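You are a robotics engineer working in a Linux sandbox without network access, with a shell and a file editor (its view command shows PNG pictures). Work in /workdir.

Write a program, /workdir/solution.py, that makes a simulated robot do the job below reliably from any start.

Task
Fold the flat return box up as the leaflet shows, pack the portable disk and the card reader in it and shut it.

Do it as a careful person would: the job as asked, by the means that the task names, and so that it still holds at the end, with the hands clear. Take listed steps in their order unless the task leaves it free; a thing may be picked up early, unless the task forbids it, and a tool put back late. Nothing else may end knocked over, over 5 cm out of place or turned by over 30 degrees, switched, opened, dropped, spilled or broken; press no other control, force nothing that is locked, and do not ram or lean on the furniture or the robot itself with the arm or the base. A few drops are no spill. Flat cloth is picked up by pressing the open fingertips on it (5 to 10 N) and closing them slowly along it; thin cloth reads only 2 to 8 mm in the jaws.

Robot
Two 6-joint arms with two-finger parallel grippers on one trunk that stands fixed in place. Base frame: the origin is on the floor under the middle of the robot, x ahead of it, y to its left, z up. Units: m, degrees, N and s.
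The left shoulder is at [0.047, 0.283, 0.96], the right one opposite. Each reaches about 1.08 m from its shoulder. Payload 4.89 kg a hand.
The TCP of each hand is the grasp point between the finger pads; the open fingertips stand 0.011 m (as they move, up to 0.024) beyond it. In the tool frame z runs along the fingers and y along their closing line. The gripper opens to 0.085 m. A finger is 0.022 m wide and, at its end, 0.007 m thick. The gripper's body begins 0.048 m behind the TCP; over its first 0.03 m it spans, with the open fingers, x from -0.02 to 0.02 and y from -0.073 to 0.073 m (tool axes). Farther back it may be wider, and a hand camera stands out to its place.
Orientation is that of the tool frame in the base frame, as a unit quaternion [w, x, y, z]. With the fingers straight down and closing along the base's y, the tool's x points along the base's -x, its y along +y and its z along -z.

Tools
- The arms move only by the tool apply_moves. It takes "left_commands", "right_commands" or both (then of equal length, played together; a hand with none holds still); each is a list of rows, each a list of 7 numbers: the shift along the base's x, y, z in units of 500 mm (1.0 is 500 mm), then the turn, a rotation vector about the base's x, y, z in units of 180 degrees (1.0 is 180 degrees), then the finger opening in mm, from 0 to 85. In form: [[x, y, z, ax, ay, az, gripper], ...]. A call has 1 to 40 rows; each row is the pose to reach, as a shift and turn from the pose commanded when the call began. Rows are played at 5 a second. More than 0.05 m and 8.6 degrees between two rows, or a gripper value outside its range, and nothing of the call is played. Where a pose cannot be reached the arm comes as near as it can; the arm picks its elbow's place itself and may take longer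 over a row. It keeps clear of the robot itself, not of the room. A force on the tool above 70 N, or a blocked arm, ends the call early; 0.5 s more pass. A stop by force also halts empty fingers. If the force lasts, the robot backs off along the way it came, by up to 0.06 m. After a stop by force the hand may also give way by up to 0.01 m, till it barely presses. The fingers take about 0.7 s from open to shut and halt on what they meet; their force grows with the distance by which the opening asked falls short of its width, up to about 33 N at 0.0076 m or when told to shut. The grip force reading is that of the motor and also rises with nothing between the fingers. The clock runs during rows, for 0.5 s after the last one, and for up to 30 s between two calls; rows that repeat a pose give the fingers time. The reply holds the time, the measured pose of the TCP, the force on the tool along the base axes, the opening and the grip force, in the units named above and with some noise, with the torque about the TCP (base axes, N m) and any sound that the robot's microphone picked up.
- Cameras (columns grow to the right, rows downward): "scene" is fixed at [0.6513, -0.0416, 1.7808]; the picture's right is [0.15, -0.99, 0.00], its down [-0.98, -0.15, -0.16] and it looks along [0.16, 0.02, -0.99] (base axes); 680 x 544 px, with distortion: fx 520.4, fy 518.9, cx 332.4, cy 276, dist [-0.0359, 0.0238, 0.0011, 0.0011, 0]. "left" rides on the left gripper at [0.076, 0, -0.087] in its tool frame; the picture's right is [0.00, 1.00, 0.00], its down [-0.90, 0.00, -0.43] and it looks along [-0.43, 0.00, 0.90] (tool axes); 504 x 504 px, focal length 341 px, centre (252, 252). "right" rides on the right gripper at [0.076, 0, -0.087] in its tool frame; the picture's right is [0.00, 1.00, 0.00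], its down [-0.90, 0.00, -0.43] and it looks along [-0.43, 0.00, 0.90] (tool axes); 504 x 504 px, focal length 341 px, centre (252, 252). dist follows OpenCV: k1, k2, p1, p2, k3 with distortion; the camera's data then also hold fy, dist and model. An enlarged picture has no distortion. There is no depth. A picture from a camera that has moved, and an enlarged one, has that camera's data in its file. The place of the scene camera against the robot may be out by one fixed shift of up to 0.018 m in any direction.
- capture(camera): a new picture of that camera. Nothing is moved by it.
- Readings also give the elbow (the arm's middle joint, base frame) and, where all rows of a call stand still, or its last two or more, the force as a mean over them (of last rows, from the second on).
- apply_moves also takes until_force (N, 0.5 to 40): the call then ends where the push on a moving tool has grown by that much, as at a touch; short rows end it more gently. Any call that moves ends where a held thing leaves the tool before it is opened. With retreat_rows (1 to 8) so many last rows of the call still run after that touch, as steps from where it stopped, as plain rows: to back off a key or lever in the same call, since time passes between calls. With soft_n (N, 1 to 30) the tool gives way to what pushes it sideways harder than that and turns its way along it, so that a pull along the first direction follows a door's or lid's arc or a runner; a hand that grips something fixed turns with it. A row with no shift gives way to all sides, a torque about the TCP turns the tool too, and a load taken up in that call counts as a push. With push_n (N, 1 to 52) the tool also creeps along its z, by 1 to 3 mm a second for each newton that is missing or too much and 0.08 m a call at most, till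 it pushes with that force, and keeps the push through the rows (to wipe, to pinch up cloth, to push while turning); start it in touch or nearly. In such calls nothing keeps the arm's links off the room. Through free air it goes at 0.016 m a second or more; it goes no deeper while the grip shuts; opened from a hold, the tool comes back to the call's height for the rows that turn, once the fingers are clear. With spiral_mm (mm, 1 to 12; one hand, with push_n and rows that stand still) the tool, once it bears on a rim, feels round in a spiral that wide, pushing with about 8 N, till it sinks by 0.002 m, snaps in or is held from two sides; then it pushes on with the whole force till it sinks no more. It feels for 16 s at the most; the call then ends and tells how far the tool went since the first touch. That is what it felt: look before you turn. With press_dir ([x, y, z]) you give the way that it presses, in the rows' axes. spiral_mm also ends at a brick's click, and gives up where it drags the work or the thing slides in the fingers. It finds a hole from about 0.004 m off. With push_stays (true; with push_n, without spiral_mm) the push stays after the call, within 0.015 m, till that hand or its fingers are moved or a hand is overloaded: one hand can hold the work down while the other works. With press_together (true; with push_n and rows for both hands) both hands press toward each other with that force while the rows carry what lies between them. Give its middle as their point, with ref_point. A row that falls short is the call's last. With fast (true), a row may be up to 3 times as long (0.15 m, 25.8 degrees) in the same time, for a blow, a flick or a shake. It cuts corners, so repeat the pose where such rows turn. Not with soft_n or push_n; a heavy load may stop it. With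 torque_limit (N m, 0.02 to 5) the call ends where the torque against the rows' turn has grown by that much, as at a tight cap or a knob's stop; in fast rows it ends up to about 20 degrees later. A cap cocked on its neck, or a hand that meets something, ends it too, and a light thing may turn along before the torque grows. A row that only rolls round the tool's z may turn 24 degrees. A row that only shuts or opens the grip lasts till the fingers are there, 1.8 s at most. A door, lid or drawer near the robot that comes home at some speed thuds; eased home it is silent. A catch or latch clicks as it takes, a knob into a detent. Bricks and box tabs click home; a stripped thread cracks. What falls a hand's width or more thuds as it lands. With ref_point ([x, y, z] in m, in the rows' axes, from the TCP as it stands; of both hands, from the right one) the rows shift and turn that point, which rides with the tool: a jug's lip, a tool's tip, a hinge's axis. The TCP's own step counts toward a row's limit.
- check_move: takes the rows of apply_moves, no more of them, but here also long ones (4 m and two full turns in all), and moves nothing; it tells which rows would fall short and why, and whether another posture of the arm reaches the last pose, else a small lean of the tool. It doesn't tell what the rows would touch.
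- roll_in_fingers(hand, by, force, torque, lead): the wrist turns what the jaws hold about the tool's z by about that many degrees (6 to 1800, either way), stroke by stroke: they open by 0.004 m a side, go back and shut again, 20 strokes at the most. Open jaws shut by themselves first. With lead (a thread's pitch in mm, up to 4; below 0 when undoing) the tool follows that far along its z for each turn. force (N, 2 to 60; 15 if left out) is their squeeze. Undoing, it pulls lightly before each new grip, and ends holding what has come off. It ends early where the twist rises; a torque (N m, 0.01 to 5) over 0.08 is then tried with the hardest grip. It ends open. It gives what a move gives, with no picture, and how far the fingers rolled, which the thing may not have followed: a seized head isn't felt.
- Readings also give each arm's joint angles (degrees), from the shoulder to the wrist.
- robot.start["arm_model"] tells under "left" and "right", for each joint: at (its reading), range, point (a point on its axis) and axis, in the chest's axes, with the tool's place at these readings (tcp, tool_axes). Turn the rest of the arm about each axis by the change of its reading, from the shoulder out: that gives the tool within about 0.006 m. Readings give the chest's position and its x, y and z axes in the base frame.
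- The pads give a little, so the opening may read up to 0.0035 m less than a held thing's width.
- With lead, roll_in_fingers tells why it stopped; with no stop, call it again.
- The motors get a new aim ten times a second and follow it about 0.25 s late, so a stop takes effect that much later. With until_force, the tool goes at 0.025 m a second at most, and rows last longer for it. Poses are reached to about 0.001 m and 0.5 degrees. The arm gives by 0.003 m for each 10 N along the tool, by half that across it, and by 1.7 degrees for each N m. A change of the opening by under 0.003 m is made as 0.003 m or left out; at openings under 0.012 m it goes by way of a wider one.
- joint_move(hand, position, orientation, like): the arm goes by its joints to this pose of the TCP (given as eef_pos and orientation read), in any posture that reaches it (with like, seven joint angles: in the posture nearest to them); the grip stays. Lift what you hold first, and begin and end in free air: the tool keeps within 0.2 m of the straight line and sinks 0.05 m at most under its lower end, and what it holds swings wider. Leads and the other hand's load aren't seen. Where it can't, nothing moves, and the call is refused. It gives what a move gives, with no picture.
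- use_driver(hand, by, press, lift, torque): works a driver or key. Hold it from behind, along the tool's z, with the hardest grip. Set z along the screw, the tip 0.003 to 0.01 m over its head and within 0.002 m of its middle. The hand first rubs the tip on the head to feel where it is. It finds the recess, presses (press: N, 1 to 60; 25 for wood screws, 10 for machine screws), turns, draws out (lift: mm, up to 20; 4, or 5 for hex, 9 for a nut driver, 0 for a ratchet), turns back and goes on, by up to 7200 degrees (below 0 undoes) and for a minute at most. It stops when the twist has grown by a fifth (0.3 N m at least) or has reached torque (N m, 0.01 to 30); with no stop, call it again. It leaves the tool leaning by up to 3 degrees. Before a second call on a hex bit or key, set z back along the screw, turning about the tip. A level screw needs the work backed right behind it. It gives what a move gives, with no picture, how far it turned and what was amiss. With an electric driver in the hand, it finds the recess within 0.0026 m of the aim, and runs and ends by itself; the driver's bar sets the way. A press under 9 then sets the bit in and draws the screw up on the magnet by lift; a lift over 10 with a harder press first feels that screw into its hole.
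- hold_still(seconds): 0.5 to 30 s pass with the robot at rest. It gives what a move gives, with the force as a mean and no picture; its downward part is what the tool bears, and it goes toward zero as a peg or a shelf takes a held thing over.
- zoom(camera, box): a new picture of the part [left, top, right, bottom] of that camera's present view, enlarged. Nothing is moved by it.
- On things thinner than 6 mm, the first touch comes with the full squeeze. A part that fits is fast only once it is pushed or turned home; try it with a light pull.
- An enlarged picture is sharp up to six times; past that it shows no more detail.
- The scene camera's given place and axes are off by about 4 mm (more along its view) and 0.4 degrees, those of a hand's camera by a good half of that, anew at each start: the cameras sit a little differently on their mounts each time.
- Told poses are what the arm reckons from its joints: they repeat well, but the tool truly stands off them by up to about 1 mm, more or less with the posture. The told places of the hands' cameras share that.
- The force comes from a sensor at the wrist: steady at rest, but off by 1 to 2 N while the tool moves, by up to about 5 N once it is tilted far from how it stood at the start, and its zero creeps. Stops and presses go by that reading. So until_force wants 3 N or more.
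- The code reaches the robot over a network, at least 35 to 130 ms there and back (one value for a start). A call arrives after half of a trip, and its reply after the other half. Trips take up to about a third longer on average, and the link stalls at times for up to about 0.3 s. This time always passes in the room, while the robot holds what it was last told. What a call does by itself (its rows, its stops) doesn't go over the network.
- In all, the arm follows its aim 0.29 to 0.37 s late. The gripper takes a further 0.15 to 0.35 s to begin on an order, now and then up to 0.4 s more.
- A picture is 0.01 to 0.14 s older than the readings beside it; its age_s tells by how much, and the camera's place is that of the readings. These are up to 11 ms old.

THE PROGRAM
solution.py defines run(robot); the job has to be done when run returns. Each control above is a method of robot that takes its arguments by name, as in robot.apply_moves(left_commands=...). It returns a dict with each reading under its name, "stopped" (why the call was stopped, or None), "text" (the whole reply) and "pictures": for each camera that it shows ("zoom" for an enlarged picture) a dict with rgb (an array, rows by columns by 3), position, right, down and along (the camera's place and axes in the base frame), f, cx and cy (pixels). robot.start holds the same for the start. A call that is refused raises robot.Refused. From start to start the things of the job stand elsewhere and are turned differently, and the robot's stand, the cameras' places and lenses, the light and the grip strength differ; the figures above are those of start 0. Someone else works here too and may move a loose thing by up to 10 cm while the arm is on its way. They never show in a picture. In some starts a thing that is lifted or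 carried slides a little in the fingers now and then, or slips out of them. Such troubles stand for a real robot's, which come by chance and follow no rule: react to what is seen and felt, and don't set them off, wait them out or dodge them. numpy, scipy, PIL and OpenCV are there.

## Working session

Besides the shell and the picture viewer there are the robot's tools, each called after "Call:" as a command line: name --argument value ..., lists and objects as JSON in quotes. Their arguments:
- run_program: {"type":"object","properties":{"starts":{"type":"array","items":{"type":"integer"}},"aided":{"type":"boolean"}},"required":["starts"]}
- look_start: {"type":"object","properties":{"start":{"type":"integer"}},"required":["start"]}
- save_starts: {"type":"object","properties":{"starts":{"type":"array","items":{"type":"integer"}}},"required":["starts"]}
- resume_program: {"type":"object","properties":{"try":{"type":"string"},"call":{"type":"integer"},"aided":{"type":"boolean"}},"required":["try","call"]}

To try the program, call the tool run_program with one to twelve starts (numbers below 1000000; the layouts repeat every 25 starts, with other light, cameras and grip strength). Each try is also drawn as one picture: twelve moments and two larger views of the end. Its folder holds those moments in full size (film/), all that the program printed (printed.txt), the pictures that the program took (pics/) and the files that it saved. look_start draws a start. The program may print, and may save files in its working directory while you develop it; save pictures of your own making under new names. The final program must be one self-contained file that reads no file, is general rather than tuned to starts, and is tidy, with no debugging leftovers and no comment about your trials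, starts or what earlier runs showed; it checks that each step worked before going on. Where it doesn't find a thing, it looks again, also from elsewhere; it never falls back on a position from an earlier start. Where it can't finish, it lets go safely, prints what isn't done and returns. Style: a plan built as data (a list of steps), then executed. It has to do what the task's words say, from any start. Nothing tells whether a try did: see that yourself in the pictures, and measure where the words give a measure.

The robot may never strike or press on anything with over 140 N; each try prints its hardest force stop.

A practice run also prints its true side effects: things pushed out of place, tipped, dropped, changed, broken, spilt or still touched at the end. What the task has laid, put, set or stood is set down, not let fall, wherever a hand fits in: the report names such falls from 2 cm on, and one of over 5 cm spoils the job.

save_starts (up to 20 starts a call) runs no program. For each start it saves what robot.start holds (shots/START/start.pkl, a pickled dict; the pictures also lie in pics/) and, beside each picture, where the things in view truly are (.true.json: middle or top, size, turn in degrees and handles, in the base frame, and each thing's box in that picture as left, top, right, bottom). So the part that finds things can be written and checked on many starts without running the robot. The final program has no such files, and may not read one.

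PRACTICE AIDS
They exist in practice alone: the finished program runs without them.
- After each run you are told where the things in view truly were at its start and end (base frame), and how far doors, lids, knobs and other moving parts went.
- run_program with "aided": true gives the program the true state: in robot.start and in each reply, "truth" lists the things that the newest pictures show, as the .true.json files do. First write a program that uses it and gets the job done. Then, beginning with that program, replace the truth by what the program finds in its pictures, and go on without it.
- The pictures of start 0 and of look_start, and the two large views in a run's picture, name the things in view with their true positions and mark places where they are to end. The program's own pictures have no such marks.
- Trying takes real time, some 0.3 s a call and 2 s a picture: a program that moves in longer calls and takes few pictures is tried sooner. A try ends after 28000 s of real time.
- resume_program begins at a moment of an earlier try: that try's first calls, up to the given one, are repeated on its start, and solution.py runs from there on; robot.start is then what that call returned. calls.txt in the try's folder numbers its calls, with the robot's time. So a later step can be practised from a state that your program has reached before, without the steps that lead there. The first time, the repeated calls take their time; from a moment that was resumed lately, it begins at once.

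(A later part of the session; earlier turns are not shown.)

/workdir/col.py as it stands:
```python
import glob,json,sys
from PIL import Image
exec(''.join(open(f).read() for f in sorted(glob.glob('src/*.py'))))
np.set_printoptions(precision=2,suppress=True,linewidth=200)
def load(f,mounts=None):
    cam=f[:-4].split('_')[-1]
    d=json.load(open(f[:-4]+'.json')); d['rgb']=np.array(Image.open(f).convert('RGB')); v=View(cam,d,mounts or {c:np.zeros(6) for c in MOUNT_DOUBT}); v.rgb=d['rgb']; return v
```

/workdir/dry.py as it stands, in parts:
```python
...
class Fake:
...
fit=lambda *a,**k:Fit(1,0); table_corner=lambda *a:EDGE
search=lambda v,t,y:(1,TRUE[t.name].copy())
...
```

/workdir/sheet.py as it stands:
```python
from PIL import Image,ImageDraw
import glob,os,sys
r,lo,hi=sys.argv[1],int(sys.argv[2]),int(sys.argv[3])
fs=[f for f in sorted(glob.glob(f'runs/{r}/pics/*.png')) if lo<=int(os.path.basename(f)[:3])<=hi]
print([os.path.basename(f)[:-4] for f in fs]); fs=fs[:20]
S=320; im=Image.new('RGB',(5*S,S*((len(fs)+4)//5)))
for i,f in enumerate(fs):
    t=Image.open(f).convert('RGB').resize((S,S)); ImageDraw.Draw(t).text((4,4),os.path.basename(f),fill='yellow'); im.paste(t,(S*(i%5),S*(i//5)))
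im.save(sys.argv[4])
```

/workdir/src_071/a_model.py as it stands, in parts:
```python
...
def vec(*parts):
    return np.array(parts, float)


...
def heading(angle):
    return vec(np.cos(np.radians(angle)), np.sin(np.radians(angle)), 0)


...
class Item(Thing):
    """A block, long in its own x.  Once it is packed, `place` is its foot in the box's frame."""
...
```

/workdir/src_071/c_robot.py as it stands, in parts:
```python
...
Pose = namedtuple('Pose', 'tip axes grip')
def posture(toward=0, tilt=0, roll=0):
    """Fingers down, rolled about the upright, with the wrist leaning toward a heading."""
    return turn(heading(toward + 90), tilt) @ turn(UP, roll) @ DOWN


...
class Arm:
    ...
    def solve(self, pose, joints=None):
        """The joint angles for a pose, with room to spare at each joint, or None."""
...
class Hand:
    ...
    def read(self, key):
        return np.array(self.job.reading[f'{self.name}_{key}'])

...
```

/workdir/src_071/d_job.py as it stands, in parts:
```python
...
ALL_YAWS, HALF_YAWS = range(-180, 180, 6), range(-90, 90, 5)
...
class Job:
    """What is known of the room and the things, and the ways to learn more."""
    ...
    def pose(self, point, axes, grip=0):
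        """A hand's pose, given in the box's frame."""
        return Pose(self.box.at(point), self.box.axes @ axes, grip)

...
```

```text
truly, at the start (base frame, m): flat return box middle [0.81, 0.241, 0.741], turned -148.0 degrees; portable disk middle [0.782, -0.096, 0.748], turned -90.0 degrees; flat return box inside top [0.811, 0.24, 0.743], turned -148.0 degrees; card reader middle [0.915, -0.113, 0.748], turned -31.0 degrees; flat return box right front ear middle [0.656, 0.265, 0.741], turned to -0.0 degrees (shut 90.0, open 0.0); flat return box inner wall middle [0.724, 0.379, 0.741], turned to -0.0 degrees (shut 90.0, open 0.0); flat return box wall top middle [0.74, 0.354, 0.741], turned to -0.0 degrees (shut 90.0, open 0.0); flat return box front wall middle [0.755, 0.329, 0.741], turned to -0.0 degrees (shut 90.0, open 0.0); flat return box right side middle [0.71, 0.178, 0.741], turned to -0.0 degrees (shut 90.0, open 0.0); flat return box left front ear middle [0.856, 0.391, 0.741], turned to -0.0 degrees (shut 90.0, open 0.0); flat return box right back ear middle [0.765, 0.092, 0.741], turned to 0.0 degrees (shut 90.0, open 0.0); flat return box left side middle [0.91, 0.304, 0.741], turned to -0.0 degrees (shut 90.0, open 0.0); flat return box back wall middle [0.865, 0.154, 0.741], turned to -0.0 degrees (shut 90.0, open 0.0); flat return box right lid wing middle [0.829, 0.011, 0.741], turned to 0.0 degrees (shut 90.0, open 0.0)
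truly, at the end (base frame, m): flat return box middle [0.769, 0.124, 0.741], turned 0.0 degrees; portable disk middle [0.819, 0.124, 0.751], turned -88.0 degrees; flat return box inside top [0.769, 0.126, 0.743], turned 0.0 degrees; card reader middle [0.746, 0.127, 0.751], turned 90.0 degrees; flat return box left back ear middle [0.707, 0.198, 0.768], turned to 89.6 degrees (shut 90.0, open 0.0); flat return box left front ear middle [0.706, 0.051, 0.768], turned to 89.6 degrees (shut 90.0, open 0.0); flat return box wall top middle [0.769, 0.05, 0.795], turned to 89.5 degrees (shut 90.0, open 0.0); flat return box back wall middle [0.769, 0.201, 0.768], turned to 89.4 degrees (shut 90.0, open 0.0); flat return box front wall middle [0.769, 0.047, 0.768], turned to 89.5 degrees (shut 90.0, open 0.0); flat return box inner wall middle [0.769, 0.054, 0.768], turned to 89.7 degrees (shut 90.0, open 0.0); flat return box lid flap middle [0.769, 0.058, 0.767], turned to 87.3 degrees (shut 90.0, open 0.0)
truly, parts that move: flat return box right front ear turns from 90 (shut) to 0 (open) degrees: -0 at the start, -77.9 to 90.8 on the way, 89.6 at the end; flat return box inner wall turns from 90 (shut) to 0 (open) degrees: -0 at the start, -0.3 to 125.7 on the way, 89.7 at the end; flat return box wall top turns from 90 (shut) to 0 (open) degrees: -0 at the start, -0 to 89.9 on the way, 89.5 at the end; flat return box front wall turns from 90 (shut) to 0 (open) degrees: -0 at the start, -0 to 90.5 on the way, 89.5 at the end; flat return box right side turns from 90 (shut) to 0 (open) degrees: -0 at the start, -0 to 161.1 on the way, 89.5 at the end; flat return box left front ear turns from 90 (shut) to 0 (open) degrees: -0 at the start, -78.8 to 90.2 on the way,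 89.6 at the end; flat return box right back ear turns from 90 (shut) to 0 (open) degrees: 0 at the start, -73.1 to 90.1 on the way, 89.6 at the end; flat return box left side turns from 90 (shut) to 0 (open) degrees: -0 at the start, -0.1 to 161.8 on the way, 89.5 at the end
Done.

start 6011: the program ran to its end; ended at 706 s after 275 calls; force stops 0; side effects: none; picture: runs/076_start6011/film.png
truly, at the start (base frame, m): flat return box middle [0.77, -0.013, 0.741], turned -2.0 degrees; portable disk middle [0.711, -0.26, 0.748], turned 134.0 degrees; flat return box inside top [0.77, -0.011, 0.743], turned -2.0 degrees; card reader middle [0.895, -0.246, 0.748], turned 51.0 degrees; flat return box left lid wing middle [0.669, 0.195, 0.741], turned to 0.0 degrees (shut 90.0, open 0.0); flat return box left back ear middle [0.655, 0.093, 0.741], turned to 0.0 degrees (shut 90.0, open 0.0); flat return box lid middle [0.776, 0.188, 0.741], turned to 0.0 degrees (shut 90.0, open 0.0); flat return box lid flap middle [0.779, 0.282, 0.741], turned to 0.0 degrees (shut 90.0, open 0.0); flat return box back wall middle [0.773, 0.09, 0.741], turned to -0.0 degrees (shut 90.0, open 0.0); flat return box left side middle [0.651, -0.009, 0.741], turned to 0.0 degrees (shut 90.0, open 0.0); flat return box left front ear middle [0.648, -0.112, 0.741], turned to -0.0 degrees (shut 90.0, open 0.0); flat return box inner wall middle [0.764, -0.175, 0.741], turned to -0.0 degrees (shut 90.0, open 0.0); flat return box right lid wing middle [0.883, 0.188, 0.741], turned to 0.0 degrees (shut 90.0, open 0.0); flat return box wall top middle [0.765, -0.146, 0.741], turned to -0.0 degrees (shut 90.0, open 0.0); flat return box front wall middle [0.766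, -0.116, 0.741], turned to -0.0 degrees (shut 90.0, open 0.0); flat return box right back ear middle [0.891, 0.086, 0.741], turned to 0.0 degrees (shut 90.0, open 0.0)
truly, at the end (base frame, m): flat return box middle [0.74, 0.124, 0.741], turned 0.0 degrees; portable disk middle [0.787, 0.129, 0.751], turned 97.0 degrees; flat return box inside top [0.74, 0.125, 0.743], turned 0.0 degrees; card reader middle [0.715, 0.126, 0.751], turned 90.0 degrees; laser pickup middle [0.678, 0.65, 0.745], turned -80.0 degrees; spindle platter middle [0.778, 0.63, 0.745], turned -90.0 degrees; flat return box left back ear middle [0.677, 0.197, 0.768], turned to 89.7 degrees (shut 90.0, open 0.0); flat return box left front ear middle [0.678, 0.05, 0.768], turned to 89.6 degrees (shut 90.0, open 0.0); flat return box wall top middle [0.741, 0.05, 0.795], turned to 87.4 degrees (shut 90.0, open 0.0); flat return box back wall middle [0.74, 0.2, 0.768], turned to 90.1 degrees (shut 90.0, open 0.0); flat return box front wall middle [0.741, 0.047, 0.768], turned to 89.5 degrees (shut 90.0, open 0.0); flat return box inner wall middle [0.741, 0.054, 0.769], turned to 91.8 degrees (shut 90.0, open 0.0); flat return box lid flap middle [0.741, 0.057, 0.769], turned to 89.0 degrees (shut 90.0, open 0.0); flat return box left lid wing middle [0.653, 0.125, 0.773], turned to 88.0 degrees (shut 90.0, open 0.0); flat return box right back ear middle [0.802, 0.198, 0.768], turned to 89.7 degrees (shut 90.0, open 0.0); flat return box left side middle [0.649, 0.123, 0.768], turned to 89.5 degrees (shut 90.0, open 0.0)
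truly, parts that move: flat return box left lid wing turns from 90 (shut) to 0 (open) degrees: 0 at the start, 0 to 166.2 on the way, 88 at the end; flat return box left back ear turns from 90 (shut) to 0 (open) degrees: 0 at the start, -78.8 to 90.1 on the way, 89.7 at the end; flat return box lid turns from 90 (shut) to 0 (open) degrees: 0 at the start, -0.2 to 91.2 on the way, 91.2 at the end; flat return box lid flap turns from 90 (shut) to 0 (open) degrees: 0 at the start, 0 to 129.8 on the way, 89 at the end; flat return box back wall turns from 90 (shut) to 0 (open) degrees: -0 at the start, -1.2 to 90.5 on the way, 90.1 at the end; flat return box left side turns from 90 (shut) to 0 (open) degrees: 0 at the start, 0 to 161.7 on the way, 89.5 at the end; flat return box left front ear turns from 90 (shut) to 0 (open) degrees: -0 at the start, -78.8 to 90.4 on the way, 89.6 at the end; flat return box inner wall turns from 90 (shut) to 0 (open) degrees: -0 at the start, -0.2 to 124.6 on the way, 91.8 at the end
Done.

start 6013: the program ran to its end; ended at 733 s after 278 calls; force stops 0; side effects: none; picture: runs/076_start6013/film.png
truly, at the start (base frame, m): flat return box middle [0.764, 0.148, 0.741], turned -1.0 degrees; portable disk middle [0.914, -0.212, 0.748], turned 140.0 degrees; flat return box inside top [0.764, 0.149, 0.743], turned -1.0 degrees; card reader middle [0.721, -0.103, 0.748], turned -17.0 degrees; flat return box left back ear middle [0.648, 0.252, 0.741], turned to 0.0 degrees (shut 90.0, open 0.0); flat return box left lid wing middle [0.66, 0.354, 0.741], turned to 0.0 degrees (shut 90.0, open 0.0); flat return box back wall middle [0.766, 0.251, 0.741], turned to -0.0 degrees (shut 90.0, open 0.0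); flat return box lid middle [0.767, 0.349, 0.741], turned to 0.0 degrees (shut 90.0, open 0.0); flat return box left side middle [0.646, 0.15, 0.741], turned to 0.0 degrees (shut 90.0, open 0.0); flat return box lid flap middle [0.769, 0.442, 0.741], turned to 0.0 degrees (shut 90.0, open 0.0); flat return box right lid wing middle [0.875, 0.351, 0.741], turned to 0.0 degrees (shut 90.0, open 0.0); flat return box right back ear middle [0.884, 0.249, 0.741], turned to 0.0 degrees (shut 90.0, open 0.0); flat return box left front ear middle [0.645, 0.047, 0.741], turned to -0.0 degrees (shut 90.0, open 0.0); flat return box front wall middle [0.763, 0.044, 0.741], turned to -0.0 degrees (shut 90.0, open 0.0); flat return box right side middle [0.882, 0.146, 0.741], turned to 0.0 degrees (shut 90.0, open 0.0); flat return box wall top middle [0.762, 0.015, 0.741], turned to -0.0 degrees (shut 90.0, open 0.0)
truly, at the end (base frame, m): flat return box middle [0.741, 0.125, 0.741], turned 0.0 degrees; portable disk middle [0.789, 0.131, 0.751], turned -84.0 degrees; flat return box inside top [0.741, 0.127, 0.743], turned 0.0 degrees; card reader middle [0.716, 0.127, 0.751], turned -89.0 degrees; laser pickup middle [0.678, 0.75, 0.745], turned -80.0 degrees; flat return box left back ear middle [0.678, 0.199, 0.768], turned to 89.6 degrees (shut 90.0, open 0.0); flat return box left front ear middle [0.679, 0.052, 0.768], turned to 89.6 degrees (shut 90.0, open 0.0); spindle platter middle [0.778, 0.73, 0.745], turned -90.0 degrees; flat return box wall top middle [0.741, 0.052, 0.795], turned to 87.6 degrees (shut 90.0, open 0.0); flat return box back wall middle [0.741, 0.202, 0.768], turned to 89.9 degrees (shut 90.0, open 0.0); flat return box front wall middle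 [0.741, 0.049, 0.768], turned to 89.5 degrees (shut 90.0, open 0.0); flat return box inner wall middle [0.741, 0.056, 0.769], turned to 91.6 degrees (shut 90.0, open 0.0); flat return box lid flap middle [0.741, 0.059, 0.769], turned to 88.8 degrees (shut 90.0, open 0.0); flat return box left lid wing middle [0.653, 0.127, 0.772], turned to 88.0 degrees (shut 90.0, open 0.0); flat return box left side middle [0.649, 0.125, 0.768], turned to 89.5 degrees (shut 90.0, open 0.0); flat return box right back ear middle [0.803, 0.199, 0.768], turned to 89.6 degrees (shut 90.0, open 0.0)
truly, parts that move: flat return box left back ear turns from 90 (shut) to 0 (open) degrees: 0 at the start, -78.8 to 90.1 on the way, 89.6 at the end; flat return box left lid wing turns from 90 (shut) to 0 (open) degrees: 0 at the start, 0 to 166.5 on the way, 88 at the end; flat return box back wall turns from 90 (shut) to 0 (open) degrees: -0 at the start, -1.2 to 90.5 on the way, 89.9 at the end; flat return box lid turns from 90 (shut) to 0 (open) degrees: 0 at the start, -0.2 to 91.4 on the way, 91.4 at the end; flat return box left side turns from 90 (shut) to 0 (open) degrees: 0 at the start, 0 to 161.7 on the way, 89.5 at the end; flat return box lid flap turns from 90 (shut) to 0 (open) degrees: 0 at the start, 0 to 129.3 on the way, 88.8 at the end; flat return box right lid wing turns from 90 (shut) to 0 (open) degrees: 0 at the start, 0 to 167.7 on the way, 88 at the end; flat return box right back ear turns from 90 (shut) to 0 (open) degrees: 0 at the start, -78.3 to 90.1 on the way, 89.6 at the end
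Done.

start 6014: the program ran to its end; ended at 760 s after 284 calls; force stops 0; side effects: none; picture: runs/076_start6014/film.png
truly, at the start (base frame, m): flat return box middle [0.762, 0.154, 0.741], turned -165.0 degrees; portable disk middle [0.688, -0.199, 0.748], turned -72.0 degrees; flat return box inside top [0.762, 0.152, 0.743], turned -165.0 degrees; card reader middle [0.89, -0.234, 0.748], turned 159.0 degrees; flat return box right front ear middle [0.621, 0.221, 0.741], turned to -0.0 degrees (shut 90.0, open 0.0); flat return box inner wall middle [0.719, 0.311, 0.741], turned to -0.0 degrees (shut 90.0, open 0.0); flat return box wall top middle [0.726, 0.282, 0.741], turned to -0.0 degrees (shut 90.0, open 0.0); flat return box front wall middle [0.734, 0.253, 0.741], turned to -0.0 degrees (shut 90.0, open 0.0); flat return box right side middle [0.648, 0.122, 0.741], turned to 0.0 degrees (shut 90.0, open 0.0); flat return box left front ear middle [0.848, 0.284, 0.741], turned to -0.0 degrees (shut 90.0, open 0.0); flat return box right back ear middle [0.675, 0.024, 0.741], turned to 0.0 degrees (shut 90.0, open 0.0); flat return box left side middle [0.876, 0.185, 0.741], turned to -0.0 degrees (shut 90.0, open 0.0); flat return box back wall middle [0.789, 0.054, 0.741], turned to -0.0 degrees (shut 90.0, open 0.0); flat return box lid flap middle [0.84, -0.13, 0.741], turned to 0.0 degrees (shut 90.0, open 0.0); flat return box right lid wing middle [0.713, -0.072, 0.741], turned to 0.0 degrees (shut 90.0, open 0.0); flat return box left back ear middle [0.903, 0.087, 0.741], turned to 0.0 degrees (shut 90.0, open 0.0)
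truly, at the end (base frame, m): flat return box middle [0.74, 0.125, 0.741], turned 0.0 degrees; portable disk middle [0.789, 0.13, 0.751], turned -85.0 degrees; flat return box inside top [0.74, 0.127, 0.743], turned 0.0 degrees; card reader middle [0.717, 0.126, 0.751], turned -89.0 degrees; laser pickup middle [0.678, 0.7, 0.745], turned -80.0 degrees; spindle platter middle [0.778, 0.68, 0.745], turned -90.0 degrees; flat return box left back ear middle [0.678, 0.198, 0.768], turned to 89.6 degrees (shut 90.0, open 0.0); flat return box left front ear middle [0.678, 0.052, 0.768], turned to 89.6 degrees (shut 90.0, open 0.0); flat return box wall top middle [0.741, 0.052, 0.795], turned to 87.5 degrees (shut 90.0, open 0.0); flat return box back wall middle [0.74, 0.202, 0.768], turned to 90.0 degrees (shut 90.0, open 0.0); flat return box front wall middle [0.741, 0.048, 0.768], turned to 89.5 degrees (shut 90.0, open 0.0); flat return box inner wall middle [0.741, 0.056, 0.769], turned to 91.8 degrees (shut 90.0, open 0.0); flat return box lid flap middle [0.741, 0.059, 0.767], turned to 87.9 degrees (shut 90.0, open 0.0); flat return box left lid wing middle [0.653, 0.127, 0.771], turned to 88.0 degrees (shut 90.0, open 0.0); flat return box left side middle [0.649, 0.125, 0.768], turned to 89.6 degrees (shut 90.0, open 0.0); flat return box right back ear middle [0.803, 0.199, 0.768], turned to 89.6 degrees (shut 90.0, open 0.0)
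truly, parts that move: flat return box right front ear turns from 90 (shut) to 0 (open) degrees: -0 at the start, -78.8 to 90.8 on the way, 89.6 at the end; flat return box inner wall turns from 90 (shut) to 0 (open) degrees: -0 at the start, -0.2 to 128 on the way, 91.8 at the end; flat return box wall top turns from 90 (shut) to 0 (open) degrees: -0 at the start, -0 to 89.1 on the way, 87.5 at the end; flat return box front wall turns from 90 (shut) to 0 (open) degrees: -0 at the start, -0 to 90.5 on the way, 89.5 at the end; flat return box right side turns from 90 (shut) to 0 (open) degrees: 0 at the start, 0 to 161.7 on the way, 89.5 at the end; flat return box left front ear turns from 90 (shut) to 0 (open) degrees: -0 at the start, -78.8 to 90.1 on the way, 89.6 at the end; flat return box right back ear turns from 90 (shut) to 0 (open) degrees: 0 at the start, -78.8 to 90.1 on the way, 89.6 at the end; flat return box left side turns from 90 (shut) to 0 (open) degrees: -0 at the start, -0 to 161.8 on the way, 89.6 at the end
Done.

start 6017: the program ran to its end; ended at 719 s after 284 calls; force stops 0; side effects: none; picture: runs/076_start6017/film.png
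truly, at the start (base frame, m): flat return box middle [0.792, 0.181, 0.741], turned 36.0 degrees; portable disk middle [0.799, -0.16, 0.748], turned -38.0 degrees; flat return box inside top [0.791, 0.182, 0.743], turned 36.0 degrees; card reader middle [0.961, -0.164, 0.748], turned 97.0 degrees; flat return box left lid wing middle [0.585, 0.282, 0.741], turned to 0.0 degrees (shut 90.0, open 0.0); flat return box lid middle [0.673, 0.343, 0.741], turned to -0.0 degrees (shut 90.0, open 0.0); flat return box lid flap middle [0.618, 0.419, 0.741], turned to 0.0 degrees (shut 90.0, open 0.0); flat return box left back ear middle [0.636, 0.194, 0.741], turned to 0.0 degrees (shut 90.0, open 0.0); flat return box back wall middle [0.731, 0.264, 0.741], turned to -0.0 degrees (shut 90.0, open 0.0); flat return box right lid wing middle [0.758, 0.409, 0.741], turned to 0.0 degrees (shut 90.0, open 0.0); flat return box left side middle [0.697, 0.111, 0.741], turned to 0.0 degrees (shut 90.0, open 0.0); flat return box right back ear middle [0.827, 0.333, 0.741], turned to 0.0 degrees (shut 90.0, open 0.0); flat return box left front ear middle [0.757, 0.028, 0.741], turned to -0.0 degrees (shut 90.0, open 0.0)
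truly, at the end (base frame, m): flat return box middle [0.768, 0.123, 0.741], turned 0.0 degrees; portable disk middle [0.816, 0.126, 0.751], turned -88.0 degrees; flat return box inside top [0.768, 0.125, 0.743], turned 0.0 degrees; card reader middle [0.744, 0.126, 0.751], turned 90.0 degrees; laser pickup middle [0.728, 0.75, 0.745], turned -80.0 degrees; flat return box left back ear middle [0.706, 0.197, 0.768], turned to 89.8 degrees (shut 90.0, open 0.0); flat return box left front ear middle [0.706, 0.05, 0.768], turned to 89.6 degrees (shut 90.0, open 0.0); flat return box wall top middle [0.768, 0.05, 0.795], turned to 86.0 degrees (shut 90.0, open 0.0); flat return box back wall middle [0.768, 0.2, 0.768], turned to 90.2 degrees (shut 90.0, open 0.0); spindle platter middle [0.828, 0.73, 0.745], turned -90.0 degrees; flat return box front wall middle [0.768, 0.047, 0.768], turned to 89.5 degrees (shut 90.0, open 0.0); flat return box inner wall middle [0.768, 0.054, 0.769], turned to 93.2 degrees (shut 90.0, open 0.0); flat return box lid flap middle [0.768, 0.057, 0.767], turned to 88.4 degrees (shut 90.0, open 0.0)
truly, parts that move: flat return box left lid wing turns from 90 (shut) to 0 (open) degrees: 0 at the start, 0 to 165.3 on the way, 88.1 at the end; flat return box lid turns from 90 (shut) to 0 (open) degrees: -0 at the start, -0.2 to 91.8 on the way, 91.8 at the end; flat return box lid flap turns from 90 (shut) to 0 (open) degrees: 0 at the start, 0 to 128.2 on the way, 88.4 at the end; flat return box left back ear turns from 90 (shut) to 0 (open) degrees: 0 at the start, -78.9 to 90.1 on the way, 89.8 at the end; flat return box back wall turns from 90 (shut) to 0 (open) degrees: -0 at the start, -1.1 to 90.5 on the way, 90.2 at the end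; flat return box right lid wing turns from 90 (shut) to 0 (open) degrees: 0 at the start, 0 to 167.4 on the way, 88 at the end; flat return box left side turns from 90 (shut) to 0 (open) degrees: 0 at the start, 0 to 161.6 on the way, 89.7 at the end; flat return box right back ear turns from 90 (shut) to 0 (open) degrees: 0 at the start, -78.2 to 90.1 on the way, 89.8 at the end
Done.

start 6020: the program ran to its end; ended at 717 s after 274 calls; force stops 0; side effects: none; picture: runs/076_start6020/film.png
truly, at the start (base frame, m): flat return box middle [0.833, 0.095, 0.741], turned 16.0 degrees; portable disk middle [0.72, -0.093, 0.748], turned -47.0 degrees; flat return box inside top [0.832, 0.096, 0.743], turned 16.0 degrees; card reader middle [0.928, -0.181, 0.748], turned 98.0 degrees; flat return box left lid wing middle [0.674, 0.262, 0.741], turned to 0.0 degrees (shut 90.0, open 0.0); flat return box left back ear middle [0.691, 0.161, 0.741], turned to 0.0 degrees (shut 90.0, open 0.0); flat return box lid middle [0.778, 0.288, 0.741], turned to 0.0 degrees (shut 90.0, open 0.0); flat return box left side middle [0.719, 0.063, 0.741], turned to -0.0 degrees (shut 90.0, open 0.0); flat return box lid flap middle [0.753, 0.378, 0.741], turned to 0.0 degrees (shut 90.0, open 0.0); flat return box back wall middle [0.805, 0.194, 0.741], turned to -0.0 degrees (shut 90.0, open 0.0); flat return box left front ear middle [0.747, -0.036, 0.741], turned to -0.0 degrees (shut 90.0, open 0.0); flat return box right lid wing middle [0.881, 0.321, 0.741], turned to 0.0 degrees (shut 90.0, open 0.0); flat return box right back ear middle [0.919, 0.225, 0.741], turned to 0.0 degrees (shut 90.0, open 0.0)
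truly, at the end (base frame, m): flat return box middle [0.746, 0.125, 0.741], turned 0.0 degrees; portable disk middle [0.79, 0.128, 0.751], turned -84.0 degrees; flat return box inside top [0.746, 0.127, 0.743], turned 0.0 degrees; card reader middle [0.719, 0.128, 0.751], turned 90.0 degrees; laser pickup middle [0.678, 0.75, 0.745], turned -80.0 degrees; flat return box left back ear middle [0.684, 0.198, 0.768], turned to 89.8 degrees (shut 90.0, open 0.0); spindle platter middle [0.778, 0.73, 0.745], turned -90.0 degrees; flat return box left front ear middle [0.684, 0.052, 0.768], turned to 89.6 degrees (shut 90.0, open 0.0); flat return box wall top middle [0.746, 0.051, 0.795], turned to 85.1 degrees (shut 90.0, open 0.0); flat return box back wall middle [0.746, 0.201, 0.768], turned to 90.2 degrees (shut 90.0, open 0.0); flat return box front wall middle [0.746, 0.048, 0.768], turned to 89.5 degrees (shut 90.0, open 0.0); flat return box inner wall middle [0.746, 0.055, 0.769], turned to 94.1 degrees (shut 90.0, open 0.0); flat return box lid flap middle [0.746, 0.059, 0.77], turned to 89.6 degrees (shut 90.0, open 0.0); flat return box left lid wing middle [0.658, 0.127, 0.773], turned to 88.1 degrees (shut 90.0, open 0.0); flat return box left side middle [0.655, 0.125, 0.768], turned to 89.8 degrees (shut 90.0, open 0.0)
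truly, parts that move: flat return box left lid wing turns from 90 (shut) to 0 (open) degrees: 0 at the start, 0 to 166.1 on the way, 88.1 at the end; flat return box left back ear turns from 90 (shut) to 0 (open) degrees: 0 at the start, -78.8 to 90.1 on the way, 89.8 at the end; flat return box lid turns from 90 (shut) to 0 (open) degrees: 0 at the start, -0.2 to 90.6 on the way, 90.6 at the end; flat return box left side turns from 90 (shut) to 0 (open) degrees: -0 at the start, -0 to 161.7 on the way, 89.8 at the end; flat return box lid flap turns from 90 (shut) to 0 (open) degrees: 0 at the start, 0 to 130.9 on the way, 89.6 at the end; flat return box back wall turns from 90 (shut) to 0 (open) degrees: -0 at the start, -0.8 to 90.5 on the way, 90.2 at the end; flat return box left front ear turns from 90 (shut) to 0 (open) degrees: -0 at the start, -78.8 to 90.1 on the way, 89.6 at the end; flat return box right lid wing turns from 90 (shut) to 0 (open) degrees: 0 at the start, 0 to 165.7 on the way, 88 at the end
Done.

start 6022: the program ran to its end; ended at 737 s after 283 calls; force stops 0; side effects: none; picture: runs/076_start6022/film.png
truly, at the start (base frame, m): flat return box middle [0.774, 0.243, 0.741], turned -14.0 degrees; portable disk middle [0.795, -0.149, 0.748], turned 13.0 degrees; flat return box inside top [0.774, 0.245, 0.743], turned -14.0 degrees; card reader middle [0.816, -0.012, 0.748], turned 162.0 degrees; flat return box left back ear middle [0.684, 0.371, 0.741], turned to 0.0 degrees (shut 90.0, open 0.0); flat return box left side middle [0.659, 0.271, 0.741], turned to -0.0 degrees (shut 90.0, open 0.0); flat return box left lid wing middle [0.718, 0.468, 0.741], turned to 0.0 degrees (shut 90.0, open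 0.0); flat return box back wall middle [0.798, 0.344, 0.741], turned to -0.0 degrees (shut 90.0, open 0.0); flat return box lid middle [0.822, 0.439, 0.741], turned to 0.0 degrees (shut 90.0, open 0.0); flat return box left front ear middle [0.635, 0.172, 0.741], turned to -0.0 degrees (shut 90.0, open 0.0); flat return box lid flap middle [0.844, 0.53, 0.741], turned to 0.0 degrees (shut 90.0, open 0.0); flat return box front wall middle [0.75, 0.143, 0.741], turned to -0.0 degrees (shut 90.0, open 0.0); flat return box right back ear middle [0.913, 0.315, 0.741], turned to 0.0 degrees (shut 90.0, open 0.0); flat return box right lid wing middle [0.927, 0.417, 0.741], turned to 0.0 degrees (shut 90.0, open 0.0); flat return box wall top middle [0.742, 0.114, 0.741], turned to -0.0 degrees (shut 90.0, open 0.0); flat return box right side middle [0.889, 0.216, 0.741], turned to -0.0 degrees (shut 90.0, open 0.0)
truly, at the end (base frame, m): flat return box middle [0.769, 0.124, 0.741], turned 0.0 degrees; portable disk middle [0.819, 0.126, 0.751], turned -87.0 degrees; flat return box inside top [0.769, 0.126, 0.743], turned 0.0 degrees; card reader middle [0.747, 0.127, 0.751], turned 90.0 degrees; flat return box left back ear middle [0.708, 0.198, 0.768], turned to 89.6 degrees (shut 90.0, open 0.0); flat return box left front ear middle [0.707, 0.051, 0.768], turned to 89.6 degrees (shut 90.0, open 0.0); laser pickup middle [0.728, 0.8, 0.745], turned -80.0 degrees; flat return box wall top middle [0.769, 0.05, 0.795], turned to 87.8 degrees (shut 90.0, open 0.0); flat return box back wall middle [0.77, 0.201, 0.768], turned to 89.3 degrees (shut 90.0, open 0.0); flat return box front wall middle [0.769, 0.047, 0.768], turned to 89.5 degrees (shut 90.0, open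 0.0); flat return box inner wall middle [0.769, 0.054, 0.769], turned to 91.5 degrees (shut 90.0, open 0.0); flat return box lid flap middle [0.769, 0.058, 0.768], turned to 87.6 degrees (shut 90.0, open 0.0)
truly, parts that move: flat return box left back ear turns from 90 (shut) to 0 (open) degrees: 0 at the start, -78.9 to 90.1 on the way, 89.6 at the end; flat return box left side turns from 90 (shut) to 0 (open) degrees: -0 at the start, -0 to 162 on the way, 89.7 at the end; flat return box left lid wing turns from 90 (shut) to 0 (open) degrees: 0 at the start, 0 to 166.8 on the way, 88.2 at the end; flat return box back wall turns from 90 (shut) to 0 (open) degrees: -0 at the start, -0.9 to 90.5 on the way, 89.3 at the end; flat return box lid turns from 90 (shut) to 0 (open) degrees: 0 at the start, -0.2 to 92.4 on the way, 92.4 at the end; flat return box left front ear turns from 90 (shut) to 0 (open) degrees: -0 at the start, -78.8 to 90.3 on the way, 89.6 at the end; flat return box lid flap turns from 90 (shut) to 0 (open) degrees: 0 at the start, 0 to 128.7 on the way, 87.6 at the end; flat return box front wall turns from 90 (shut) to 0 (open) degrees: -0 at the start, -0 to 90.5 on the way, 89.5 at the end
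Done.

start 6023: the program ran to its end; ended at 758 s after 280 calls; force stops 0; side effects: none; picture: runs/076_start6023/film.png
truly, at the start (base frame, m): flat return box middle [0.78, 0.157, 0.741], turned 17.0 degrees; portable disk middle [0.759, -0.179, 0.748], turned -176.0 degrees; flat return box inside top [0.779, 0.159, 0.743], turned 17.0 degrees; card reader middle [1.009, -0.125, 0.748], turned -66.0 degrees; flat return box left lid wing middle [0.616, 0.32, 0.741], turned to 0.0 degrees (shut 90.0, open 0.0); flat return box left back ear middle [0.636, 0.22, 0.741], turned to 0.0 degrees (shut 90.0, open 0.0); flat return box lid middle [0.72, 0.349, 0.741], turned to 0.0 degrees (shut 90.0, open 0.0); flat return box lid flap middle [0.692, 0.438, 0.741], turned to 0.0 degrees (shut 90.0, open 0.0); flat return box back wall middle [0.749, 0.256, 0.741], turned to -0.0 degrees (shut 90.0, open 0.0); flat return box left side middle [0.667, 0.122, 0.741], turned to 0.0 degrees (shut 90.0, open 0.0); flat return box right lid wing middle [0.821, 0.384, 0.741], turned to 0.0 degrees (shut 90.0, open 0.0)
truly, at the end (base frame, m): flat return box middle [0.743, 0.124, 0.741], turned 0.0 degrees; portable disk middle [0.791, 0.129, 0.751], turned 96.0 degrees; flat return box inside top [0.743, 0.126, 0.743], turned 0.0 degrees; card reader middle [1.075, -0.046, 0.748], turned -44.0 degrees; flat return box lid flap middle [0.741, 0.377, 0.85], turned to 63.6 degrees (shut 90.0, open 0.0); flat return box left lid wing middle [0.654, 0.306, 0.816], turned to 86.7 degrees (shut 90.0, open 0.0); flat return box lid middle [0.742, 0.313, 0.797], turned to -0.1 degrees (shut 90.0, open 0.0); flat return box right lid wing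 middle [0.83, 0.307, 0.816], turned to 87.0 degrees (shut 90.0, open 0.0); flat return box left back ear middle [0.68, 0.198, 0.768], turned to 88.1 degrees (shut 90.0, open 0.0); flat return box left front ear middle [0.681, 0.05, 0.768], turned to 89.6 degrees (shut 90.0, open 0.0); spindle platter middle [0.778, 0.73, 0.745], turned -90.0 degrees; flat return box back wall middle [0.742, 0.225, 0.753], turned to 26.2 degrees (shut 90.0, open 0.0); flat return box wall top middle [0.743, 0.051, 0.795], turned to 87.6 degrees (shut 90.0, open 0.0); flat return box front wall middle [0.743, 0.047, 0.768], turned to 89.5 degrees (shut 90.0, open 0.0); flat return box inner wall middle [0.743, 0.054, 0.769], turned to 91.7 degrees (shut 90.0, open 0.0); flat return box left side middle [0.651, 0.124, 0.768], turned to 89.8 degrees (shut 90.0, open 0.0)
truly, parts that move: flat return box left lid wing turns from 90 (shut) to 0 (open) degrees: 0 at the start, 0 to 165.7 on the way, 86.7 at the end; flat return box left back ear turns from 90 (shut) to 0 (open) degrees: 0 at the start, -78.8 to 88.3 on the way, 88.1 at the end; flat return box lid turns from 90 (shut) to 0 (open) degrees: 0 at the start, -0.2 to 1.6 on the way, -0.1 at the end; flat return box lid flap turns from 90 (shut) to 0 (open) degrees: 0 at the start, 0 to 129.7 on the way, 63.6 at the end; flat return box back wall turns from 90 (shut) to 0 (open) degrees: -0 at the start, -1.2 to 35.8 on the way, 26.2 at the end; flat return box left side turns from 90 (shut) to 0 (open) degrees: 0 at the start, 0 to 161.8 on the way, 89.8 at the end; flat return box right lid wing turns from 90 (shut) to 0 (open) degrees: 0 at the start, 0 to 166.4 on the way, 87 at the end; flat return box right back ear turns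 from 90 (shut) to 0 (open) degrees: 0 at the start, -77.7 to 88.6 on the way, 88.4 at the end
Could not pack the card reader: the card reader is not where it was seen.
Could not pack the card reader: the card reader cannot be moved to a better place.
Could not pack the card reader: the card reader cannot be moved to a better place.
Could not pack the card reader: the card reader cannot be moved to a better place.
Not done: pack the card reader; shut the box.

start 6024: the program ran to its end; ended at 744 s after 274 calls; force stops 0; side effects: none; picture: runs/076_start6024/film.png
truly, at the start (base frame, m): flat return box middle [0.817, 0.16, 0.741], turned 20.0 degrees; portable disk middle [0.868, -0.084, 0.748], turned 170.0 degrees; flat return box inside top [0.816, 0.161, 0.743], turned 20.0 degrees; card reader middle [0.747, -0.113, 0.748], turned -15.0 degrees; flat return box left lid wing middle [0.646, 0.315, 0.741], turned to 0.0 degrees (shut 90.0, open 0.0); flat return box left back ear middle [0.671, 0.216, 0.741], turned to 0.0 degrees (shut 90.0, open 0.0); flat return box left side middle [0.706, 0.119, 0.741], turned to 0.0 degrees (shut 90.0, open 0.0); flat return box lid middle [0.747, 0.349, 0.741], turned to -0.0 degrees (shut 90.0, open 0.0); flat return box back wall middle [0.781, 0.257, 0.741], turned to -0.0 degrees (shut 90.0, open 0.0); flat return box lid flap middle [0.715, 0.437, 0.741], turned to 0.0 degrees (shut 90.0, open 0.0); flat return box left front ear middle [0.741, 0.023, 0.741], turned to -0.0 degrees (shut 90.0, open 0.0); flat return box right lid wing middle [0.847, 0.389, 0.741], turned to 0.0 degrees (shut 90.0, open 0.0); flat return box right back ear middle [0.892, 0.297, 0.741], turned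 to 0.0 degrees (shut 90.0, open 0.0); flat return box front wall middle [0.852, 0.063, 0.741], turned to -0.0 degrees (shut 90.0, open 0.0); flat return box inner wall middle [0.873, 0.007, 0.741], turned to -0.0 degrees (shut 90.0, open 0.0); flat return box wall top middle [0.862, 0.035, 0.741], turned to -0.0 degrees (shut 90.0, open 0.0)
truly, at the end (base frame, m): flat return box middle [0.769, 0.124, 0.741], turned 0.0 degrees; portable disk middle [0.814, 0.128, 0.751], turned -84.0 degrees; flat return box inside top [0.769, 0.125, 0.743], turned 0.0 degrees; card reader middle [0.743, 0.126, 0.751], turned -90.0 degrees; flat return box left back ear middle [0.706, 0.197, 0.768], turned to 89.6 degrees (shut 90.0, open 0.0); flat return box left front ear middle [0.706, 0.05, 0.768], turned to 89.6 degrees (shut 90.0, open 0.0); flat return box wall top middle [0.768, 0.05, 0.795], turned to 85.9 degrees (shut 90.0, open 0.0); laser pickup middle [0.728, 0.8, 0.745], turned -80.0 degrees; flat return box back wall middle [0.769, 0.2, 0.768], turned to 89.8 degrees (shut 90.0, open 0.0); flat return box front wall middle [0.768, 0.047, 0.768], turned to 89.5 degrees (shut 90.0, open 0.0); flat return box inner wall middle [0.768, 0.054, 0.769], turned to 93.3 degrees (shut 90.0, open 0.0); flat return box lid flap middle [0.768, 0.057, 0.77], turned to 89.0 degrees (shut 90.0, open 0.0)
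truly, parts that move: flat return box left lid wing turns from 90 (shut) to 0 (open) degrees: 0 at the start, 0 to 166.5 on the way, 88 at the end; flat return box left back ear turns from 90 (shut) to 0 (open) degrees: 0 at the start, -78.9 to 90.1 on the way, 89.6 at the end; flat return box left side turns from 90 (shut) to 0 (open) degrees: 0 at the start, 0 to 161.4 on the way, 89.7 at the end; flat return box lid turns from 90 (shut) to 0 (open) degrees: -0 at the start, -0.2 to 91.2 on the way, 91.2 at the end; flat return box back wall turns from 90 (shut) to 0 (open) degrees: -0 at the start, -1 to 90.5 on the way, 89.8 at the end; flat return box lid flap turns from 90 (shut) to 0 (open) degrees: 0 at the start, 0 to 128 on the way, 89 at the end; flat return box left front ear turns from 90 (shut) to 0 (open) degrees: -0 at the start, -78.9 to 90.3 on the way, 89.6 at the end; flat return box right lid wing turns from 90 (shut) to 0 (open) degrees: 0 at the start, 0 to 165.7 on the way, 88 at the end
Done.
```

```bash
cd /workdir && python3 sheet.py 076_start6023 280 330 v/a10.png && cat mc2.py
```

```text
['280_right', '283_right', '289_left', '292_right', '294_right', '301_right', '307_right', '312_left', '315_right', '319_left', '323_right']
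import sys; sys.argv=['x']
exec(open('dry.py').read())
d=pickle.load(open('shots/23/start.pkl','rb')); r=Fake(d); job=Job(r); h=job.right
b=h.arm.points[0]; print(h.arm.points, h.arm.limits)
for tilt in (0,25,38,48,56):
  for z in (750,840):
    out=[]
    for flip in (0,180):
        best=0
        for R in range(850,1250,5):
            p=Pose(vec(*(b[:2]+R*heading(15)[:2]),z),posture(195,tilt,195+flip),0)
            if reaches(h,p): best=R
        out.append(best)
    print(tilt,z,out)
```

View /workdir/v/a10.png

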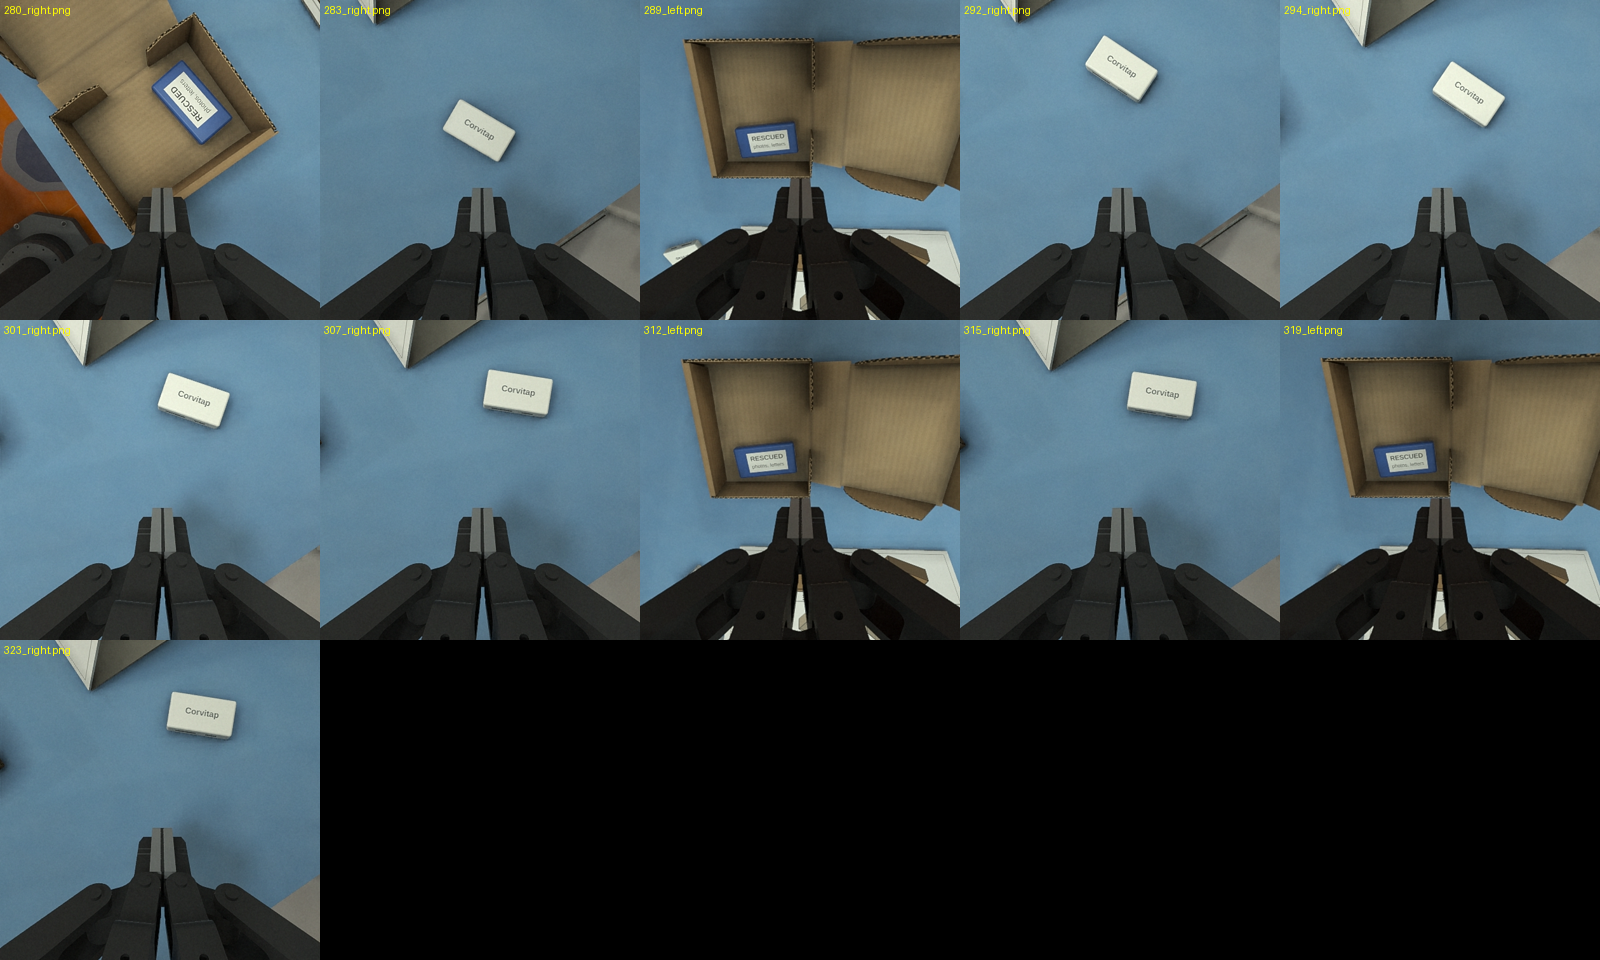

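```bash
cd /workdir && cat > a11.py <<'E'
exec(open('col.py').read())
for n in (283,292,294,301,307):
    v=load(f'runs/076_start6023/pics/{n}_right.png'); it=Item('card reader','white',80,44,17); it.floor=740
    s,it.pose=search(v,it,HALF_YAWS); fit([v],it,reach=6); print(n,it.pose,np.hypot(it.pose[0]-47,it.pose[1]+283).round())
E
python3 a11.py; cat dry.py | head -30; cat > mc3.py <<'E'
import sys; sys.argv=['x']
exec(open('dry.py').read())
d=pickle.load(open('shots/23/start.pkl','rb')); r=Fake(d); job=Job(r); h=job.right
b=h.arm.points[0]; print(h.arm.points[0])
for tilt in (45,55,60,65,70):
  out=[]
  for z in (762,800,847):
    for lim in (15,5):
        best=0
        for R in range(1000,1250,3):
            p=Pose(vec(*(b[:2]+R*heading(13)[:2]),z),posture(193,tilt,193),0)
            j=h.arm.solve(p)
            if j is not None and j[2]>lim: best=R
        out.append(best)
  print(tilt,out)
E
python3 mc3.py; grep -n "capture" runs/076_start6023/calls.txt | tail -14 | tr '\n' ' '; cat shots/23/pics/000_scene.true.json | python3 -c "
import json,sys
print([(t['name'],t.get('centre'),t.get('size')) for t in json.load(sys.stdin)['things'] if 'flat return' not in t['name']])"
```

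```text
283 [1008.04 -128.28  -65.59] 973.0
292 [1051.91  -67.58  -68.82] 1028.0
294 [1051.99  -68.17  -68.94] 1028.0
301 [1066.44  -57.74  -53.55] 1044.0
307 [1075.19  -48.47  -43.63] 1055.0
"""kinematic dry run: dry.py starts..."""
import pickle,json,types,sys,glob,time
exec(''.join(open(f).read() for f in sorted(glob.glob('src/*.py'))))
np.set_printoptions(precision=0,suppress=True,linewidth=200)
V='v' in sys.argv; _tc=table_corner
class Fake:
    Refused=type('Refused',(Exception,),{})
    def __init__(s,d):
        s.start=d; s.r={k:v for k,v in d.items() if k!='pictures'}; s.t=0; s.pics=0; s.bad=[]; s.elbow=99
        s.arm={n:Arm(d['arm_model'][n],np.array(d['chest position'])) for n in('left','right')}
    def apply_moves(s,**k):
        n='left' if 'left_commands' in k else 'right'; rows=k[n+'_commands']; r=s.r=dict(s.r)
        p0=1000*np.array(r[n+'_eef_pos']); R0=Rotation.from_quat(np.roll(r[n+'_orientation'],-1)).as_matrix()
        q=np.array(r[n+'_joint angles'],float); last=(p0,R0); assert len(rows)<=40
        for row in rows:
            p=p0+500*np.array(row[:3]); R=turn(180*np.array(row[3:6]),1)@R0
            assert np.linalg.norm(p-last[0])<50 and np.linalg.norm(turn_of(R@last[1].T))<8.6,(np.linalg.norm(p-last[0]),np.linalg.norm(turn_of(R@last[1].T))); last=p,R
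            assert 0<=row[6]<=85
            j=s.arm[n].solve(Pose(p+24*R[:,2],R,0),q[Arm.JOINTS])
            if j is None: s.bad.append((n,(p+24*R[:,2]).round()))
            else: q[Arm.JOINTS]=j; s.elbow=min(s.elbow,j[2])
        s.t+=len(rows)*.2+.7
        r[n+'_eef_pos']=p/1000; r[n+'_orientation']=np.roll(Rotation.from_matrix(R).as_quat(),1); r[n+'_joint angles']=q; r[n+'_finger_gap']=rows[-1][6]/1000
        r['stopped']=None; r[n+'_contact_force']=[0,0,30*('push_n' in k)]; return r
def require(h,t):
    if not h and any(w in t for w in('meet','reach','stands')): print('      !!',t,sys._getframe(1).f_code.co_name,[(sys._getframe(i).f_code.co_name,sys._getframe(i).f_lineno) for i in(4,5)],round(ROOM[0]),*WHERE())
def WHERE():
    f=sys._getframe(2).f_locals
    if 'others' not in f: return ()
    a=f['self'].arm.balls(f['joints']); b=f['others']; D=np.linalg.norm(a[0][:,None]-b[0],axis=2)-a[1][:,None]-b[1]; i,j=np.unravel_index(D.argmin(),D.shape)
[  60. -420.  960.]
45 [0, 0, 0, 0, 0, 0]
55 [0, 0, 0, 0, 0, 0]
60 [0, 0, 0, 0, 0, 0]
65 [0, 0, 0, 0, 0, 0]
70 [0, 0, 0, 0, 0, 0]
222:222 561.8 s capture 224:224 570.2 s capture 233:233 592.6 s capture 239:239 606.0 s capture 241:241 611.9 s capture 247:247 630.8 s capture 250:250 638.6 s capture 252:252 641.5 s capture 258:258 662.5 s capture 264:264 683.5 s capture 268:268 704.0 s capture 271:271 711.8 s capture 275:275 731.9 s capture 278:278 739.7 s capture [('portable disk', [0.759, -0.179, 0.748], [0.096, 0.052, 0.016]), ('card reader', [1.009, -0.125, 0.748], [0.08, 0.044, 0.017])]
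```

```bash
cd /workdir && sed -n 30,70p dry.py | cut -c1-220; python3 mc2.py
```

```text
    a=f['self'].arm.balls(f['joints']); b=f['others']; D=np.linalg.norm(a[0][:,None]-b[0],axis=2)-a[1][:,None]-b[1]; i,j=np.unravel_index(D.argmin(),D.shape)
    return f['self'].name,job.box.local(f['row'].tip),job.box.local(f['self'].other.tip),divmod(int(i),8),divmod(int(j),8)
def view(job,c): job.robot.pics+=1; return c
Job.view=view; Job.match_box=lambda *a,**k:True; Job.measure=lambda *a,**k:(90,90)
fit=lambda *a,**k:Fit(1,0); table_corner=lambda *a:EDGE
search=lambda v,t,y:(1,TRUE[t.name].copy())
ROOM=[1e3]; _rb=room_between; _ap=Hand.keep_apart
def ap(h,rows):
    global room_between
    def rb(a,b): r=_rb(a,b); ROOM[0]=min(ROOM[0],r); return r
    room_between=rb; _ap(h,rows); room_between=_rb
Hand.keep_apart=ap
_sj=Hand.set_jaws
def sj(h,g,rest=2):
    _sj(h,g,rest)
    if g==0: h.job.reading[h.name+'_finger_gap']=0.003
Hand.set_jaws=sj
_sl=slide
def slide(job,item,good):
    b=item.pose; _sl(job,item,good); TRUE[item.name]=item.pose; print('      slide',item.name,b,'->',item.pose)
_sd=set_down
def set_down(job,item,g,x):
    if V: print('      grasp',g.tilt,g.flip)
    _sd(job,item,g,x); TRUE[item.name]=vec(*job.box.at(47 if x>0 else x,3,0)[:2],90)
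for s in [int(a) for a in sys.argv[1:] if a.isdigit()]:
    d=pickle.load(open(f'shots/{s}/start.pkl','rb')); T={}
    for f in glob.glob(f'shots/{s}/pics/*.true.json'): T.update({t['name']:t for t in json.load(open(f))['things']})
    TRUE={k.replace('flat return ',''):vec(t['centre'][0]*1000,t['centre'][1]*1000,t['yaw']) for k,t in T.items() if k in('flat return box','portable disk','card reader')}
    TRUE.setdefault('card reader',vec(1010,-120,-66))
    EDGE=_tc([View('scene',d['pictures']['scene'],{'scene':np.zeros(6)})],740)
    r=Fake(d); job=Job(r); print('start',s)
    only=[int(a[1:]) for a in sys.argv if a[0]=='@']
    for i,st in enumerate(PLAN):
        ROOM[0]=1e3; r.bad=[]; r.elbow=99
        if only and i not in only: continue
        try: st.action(job,*st.arguments)
        except Trouble as e: print('      TROUBLE',e)
        if i==0: job.box.floor=740; [setattr(it,'floor',740) for it in job.items.values()]
        if V or r.bad or ROOM[0]<(8 if i not in (9,17) else -3): print(f'  {i} {st.name}: t {r.t:.0f} pics {r.pics} room {ROOM[0]:.0f} elbow {r.elbow:.0f}',len(r.bad),r.bad[:1],r.bad[-1:])
[[  60. -420.  960.]
 [  23. -287.  960.]
 [ 133. -392. 1378.]
 [ 478. -297. 1218.]
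 [ 444. -175. 1218.]
 [ 540. -148. 1118.]] [[-170.  -95.    2.  -66. -170. -175.]
 [ 170.  112.  164.  273.  170.  175.]]
0 750 [0, 915]
0 840 [0, 905]
25 750 [0, 1020]
25 840 [0, 1015]
38 750 [0, 1060]
38 840 [0, 1060]
48 750 [0, 1075]
48 840 [0, 1085]
56 750 [0, 1080]
56 840 [0, 1095]
```

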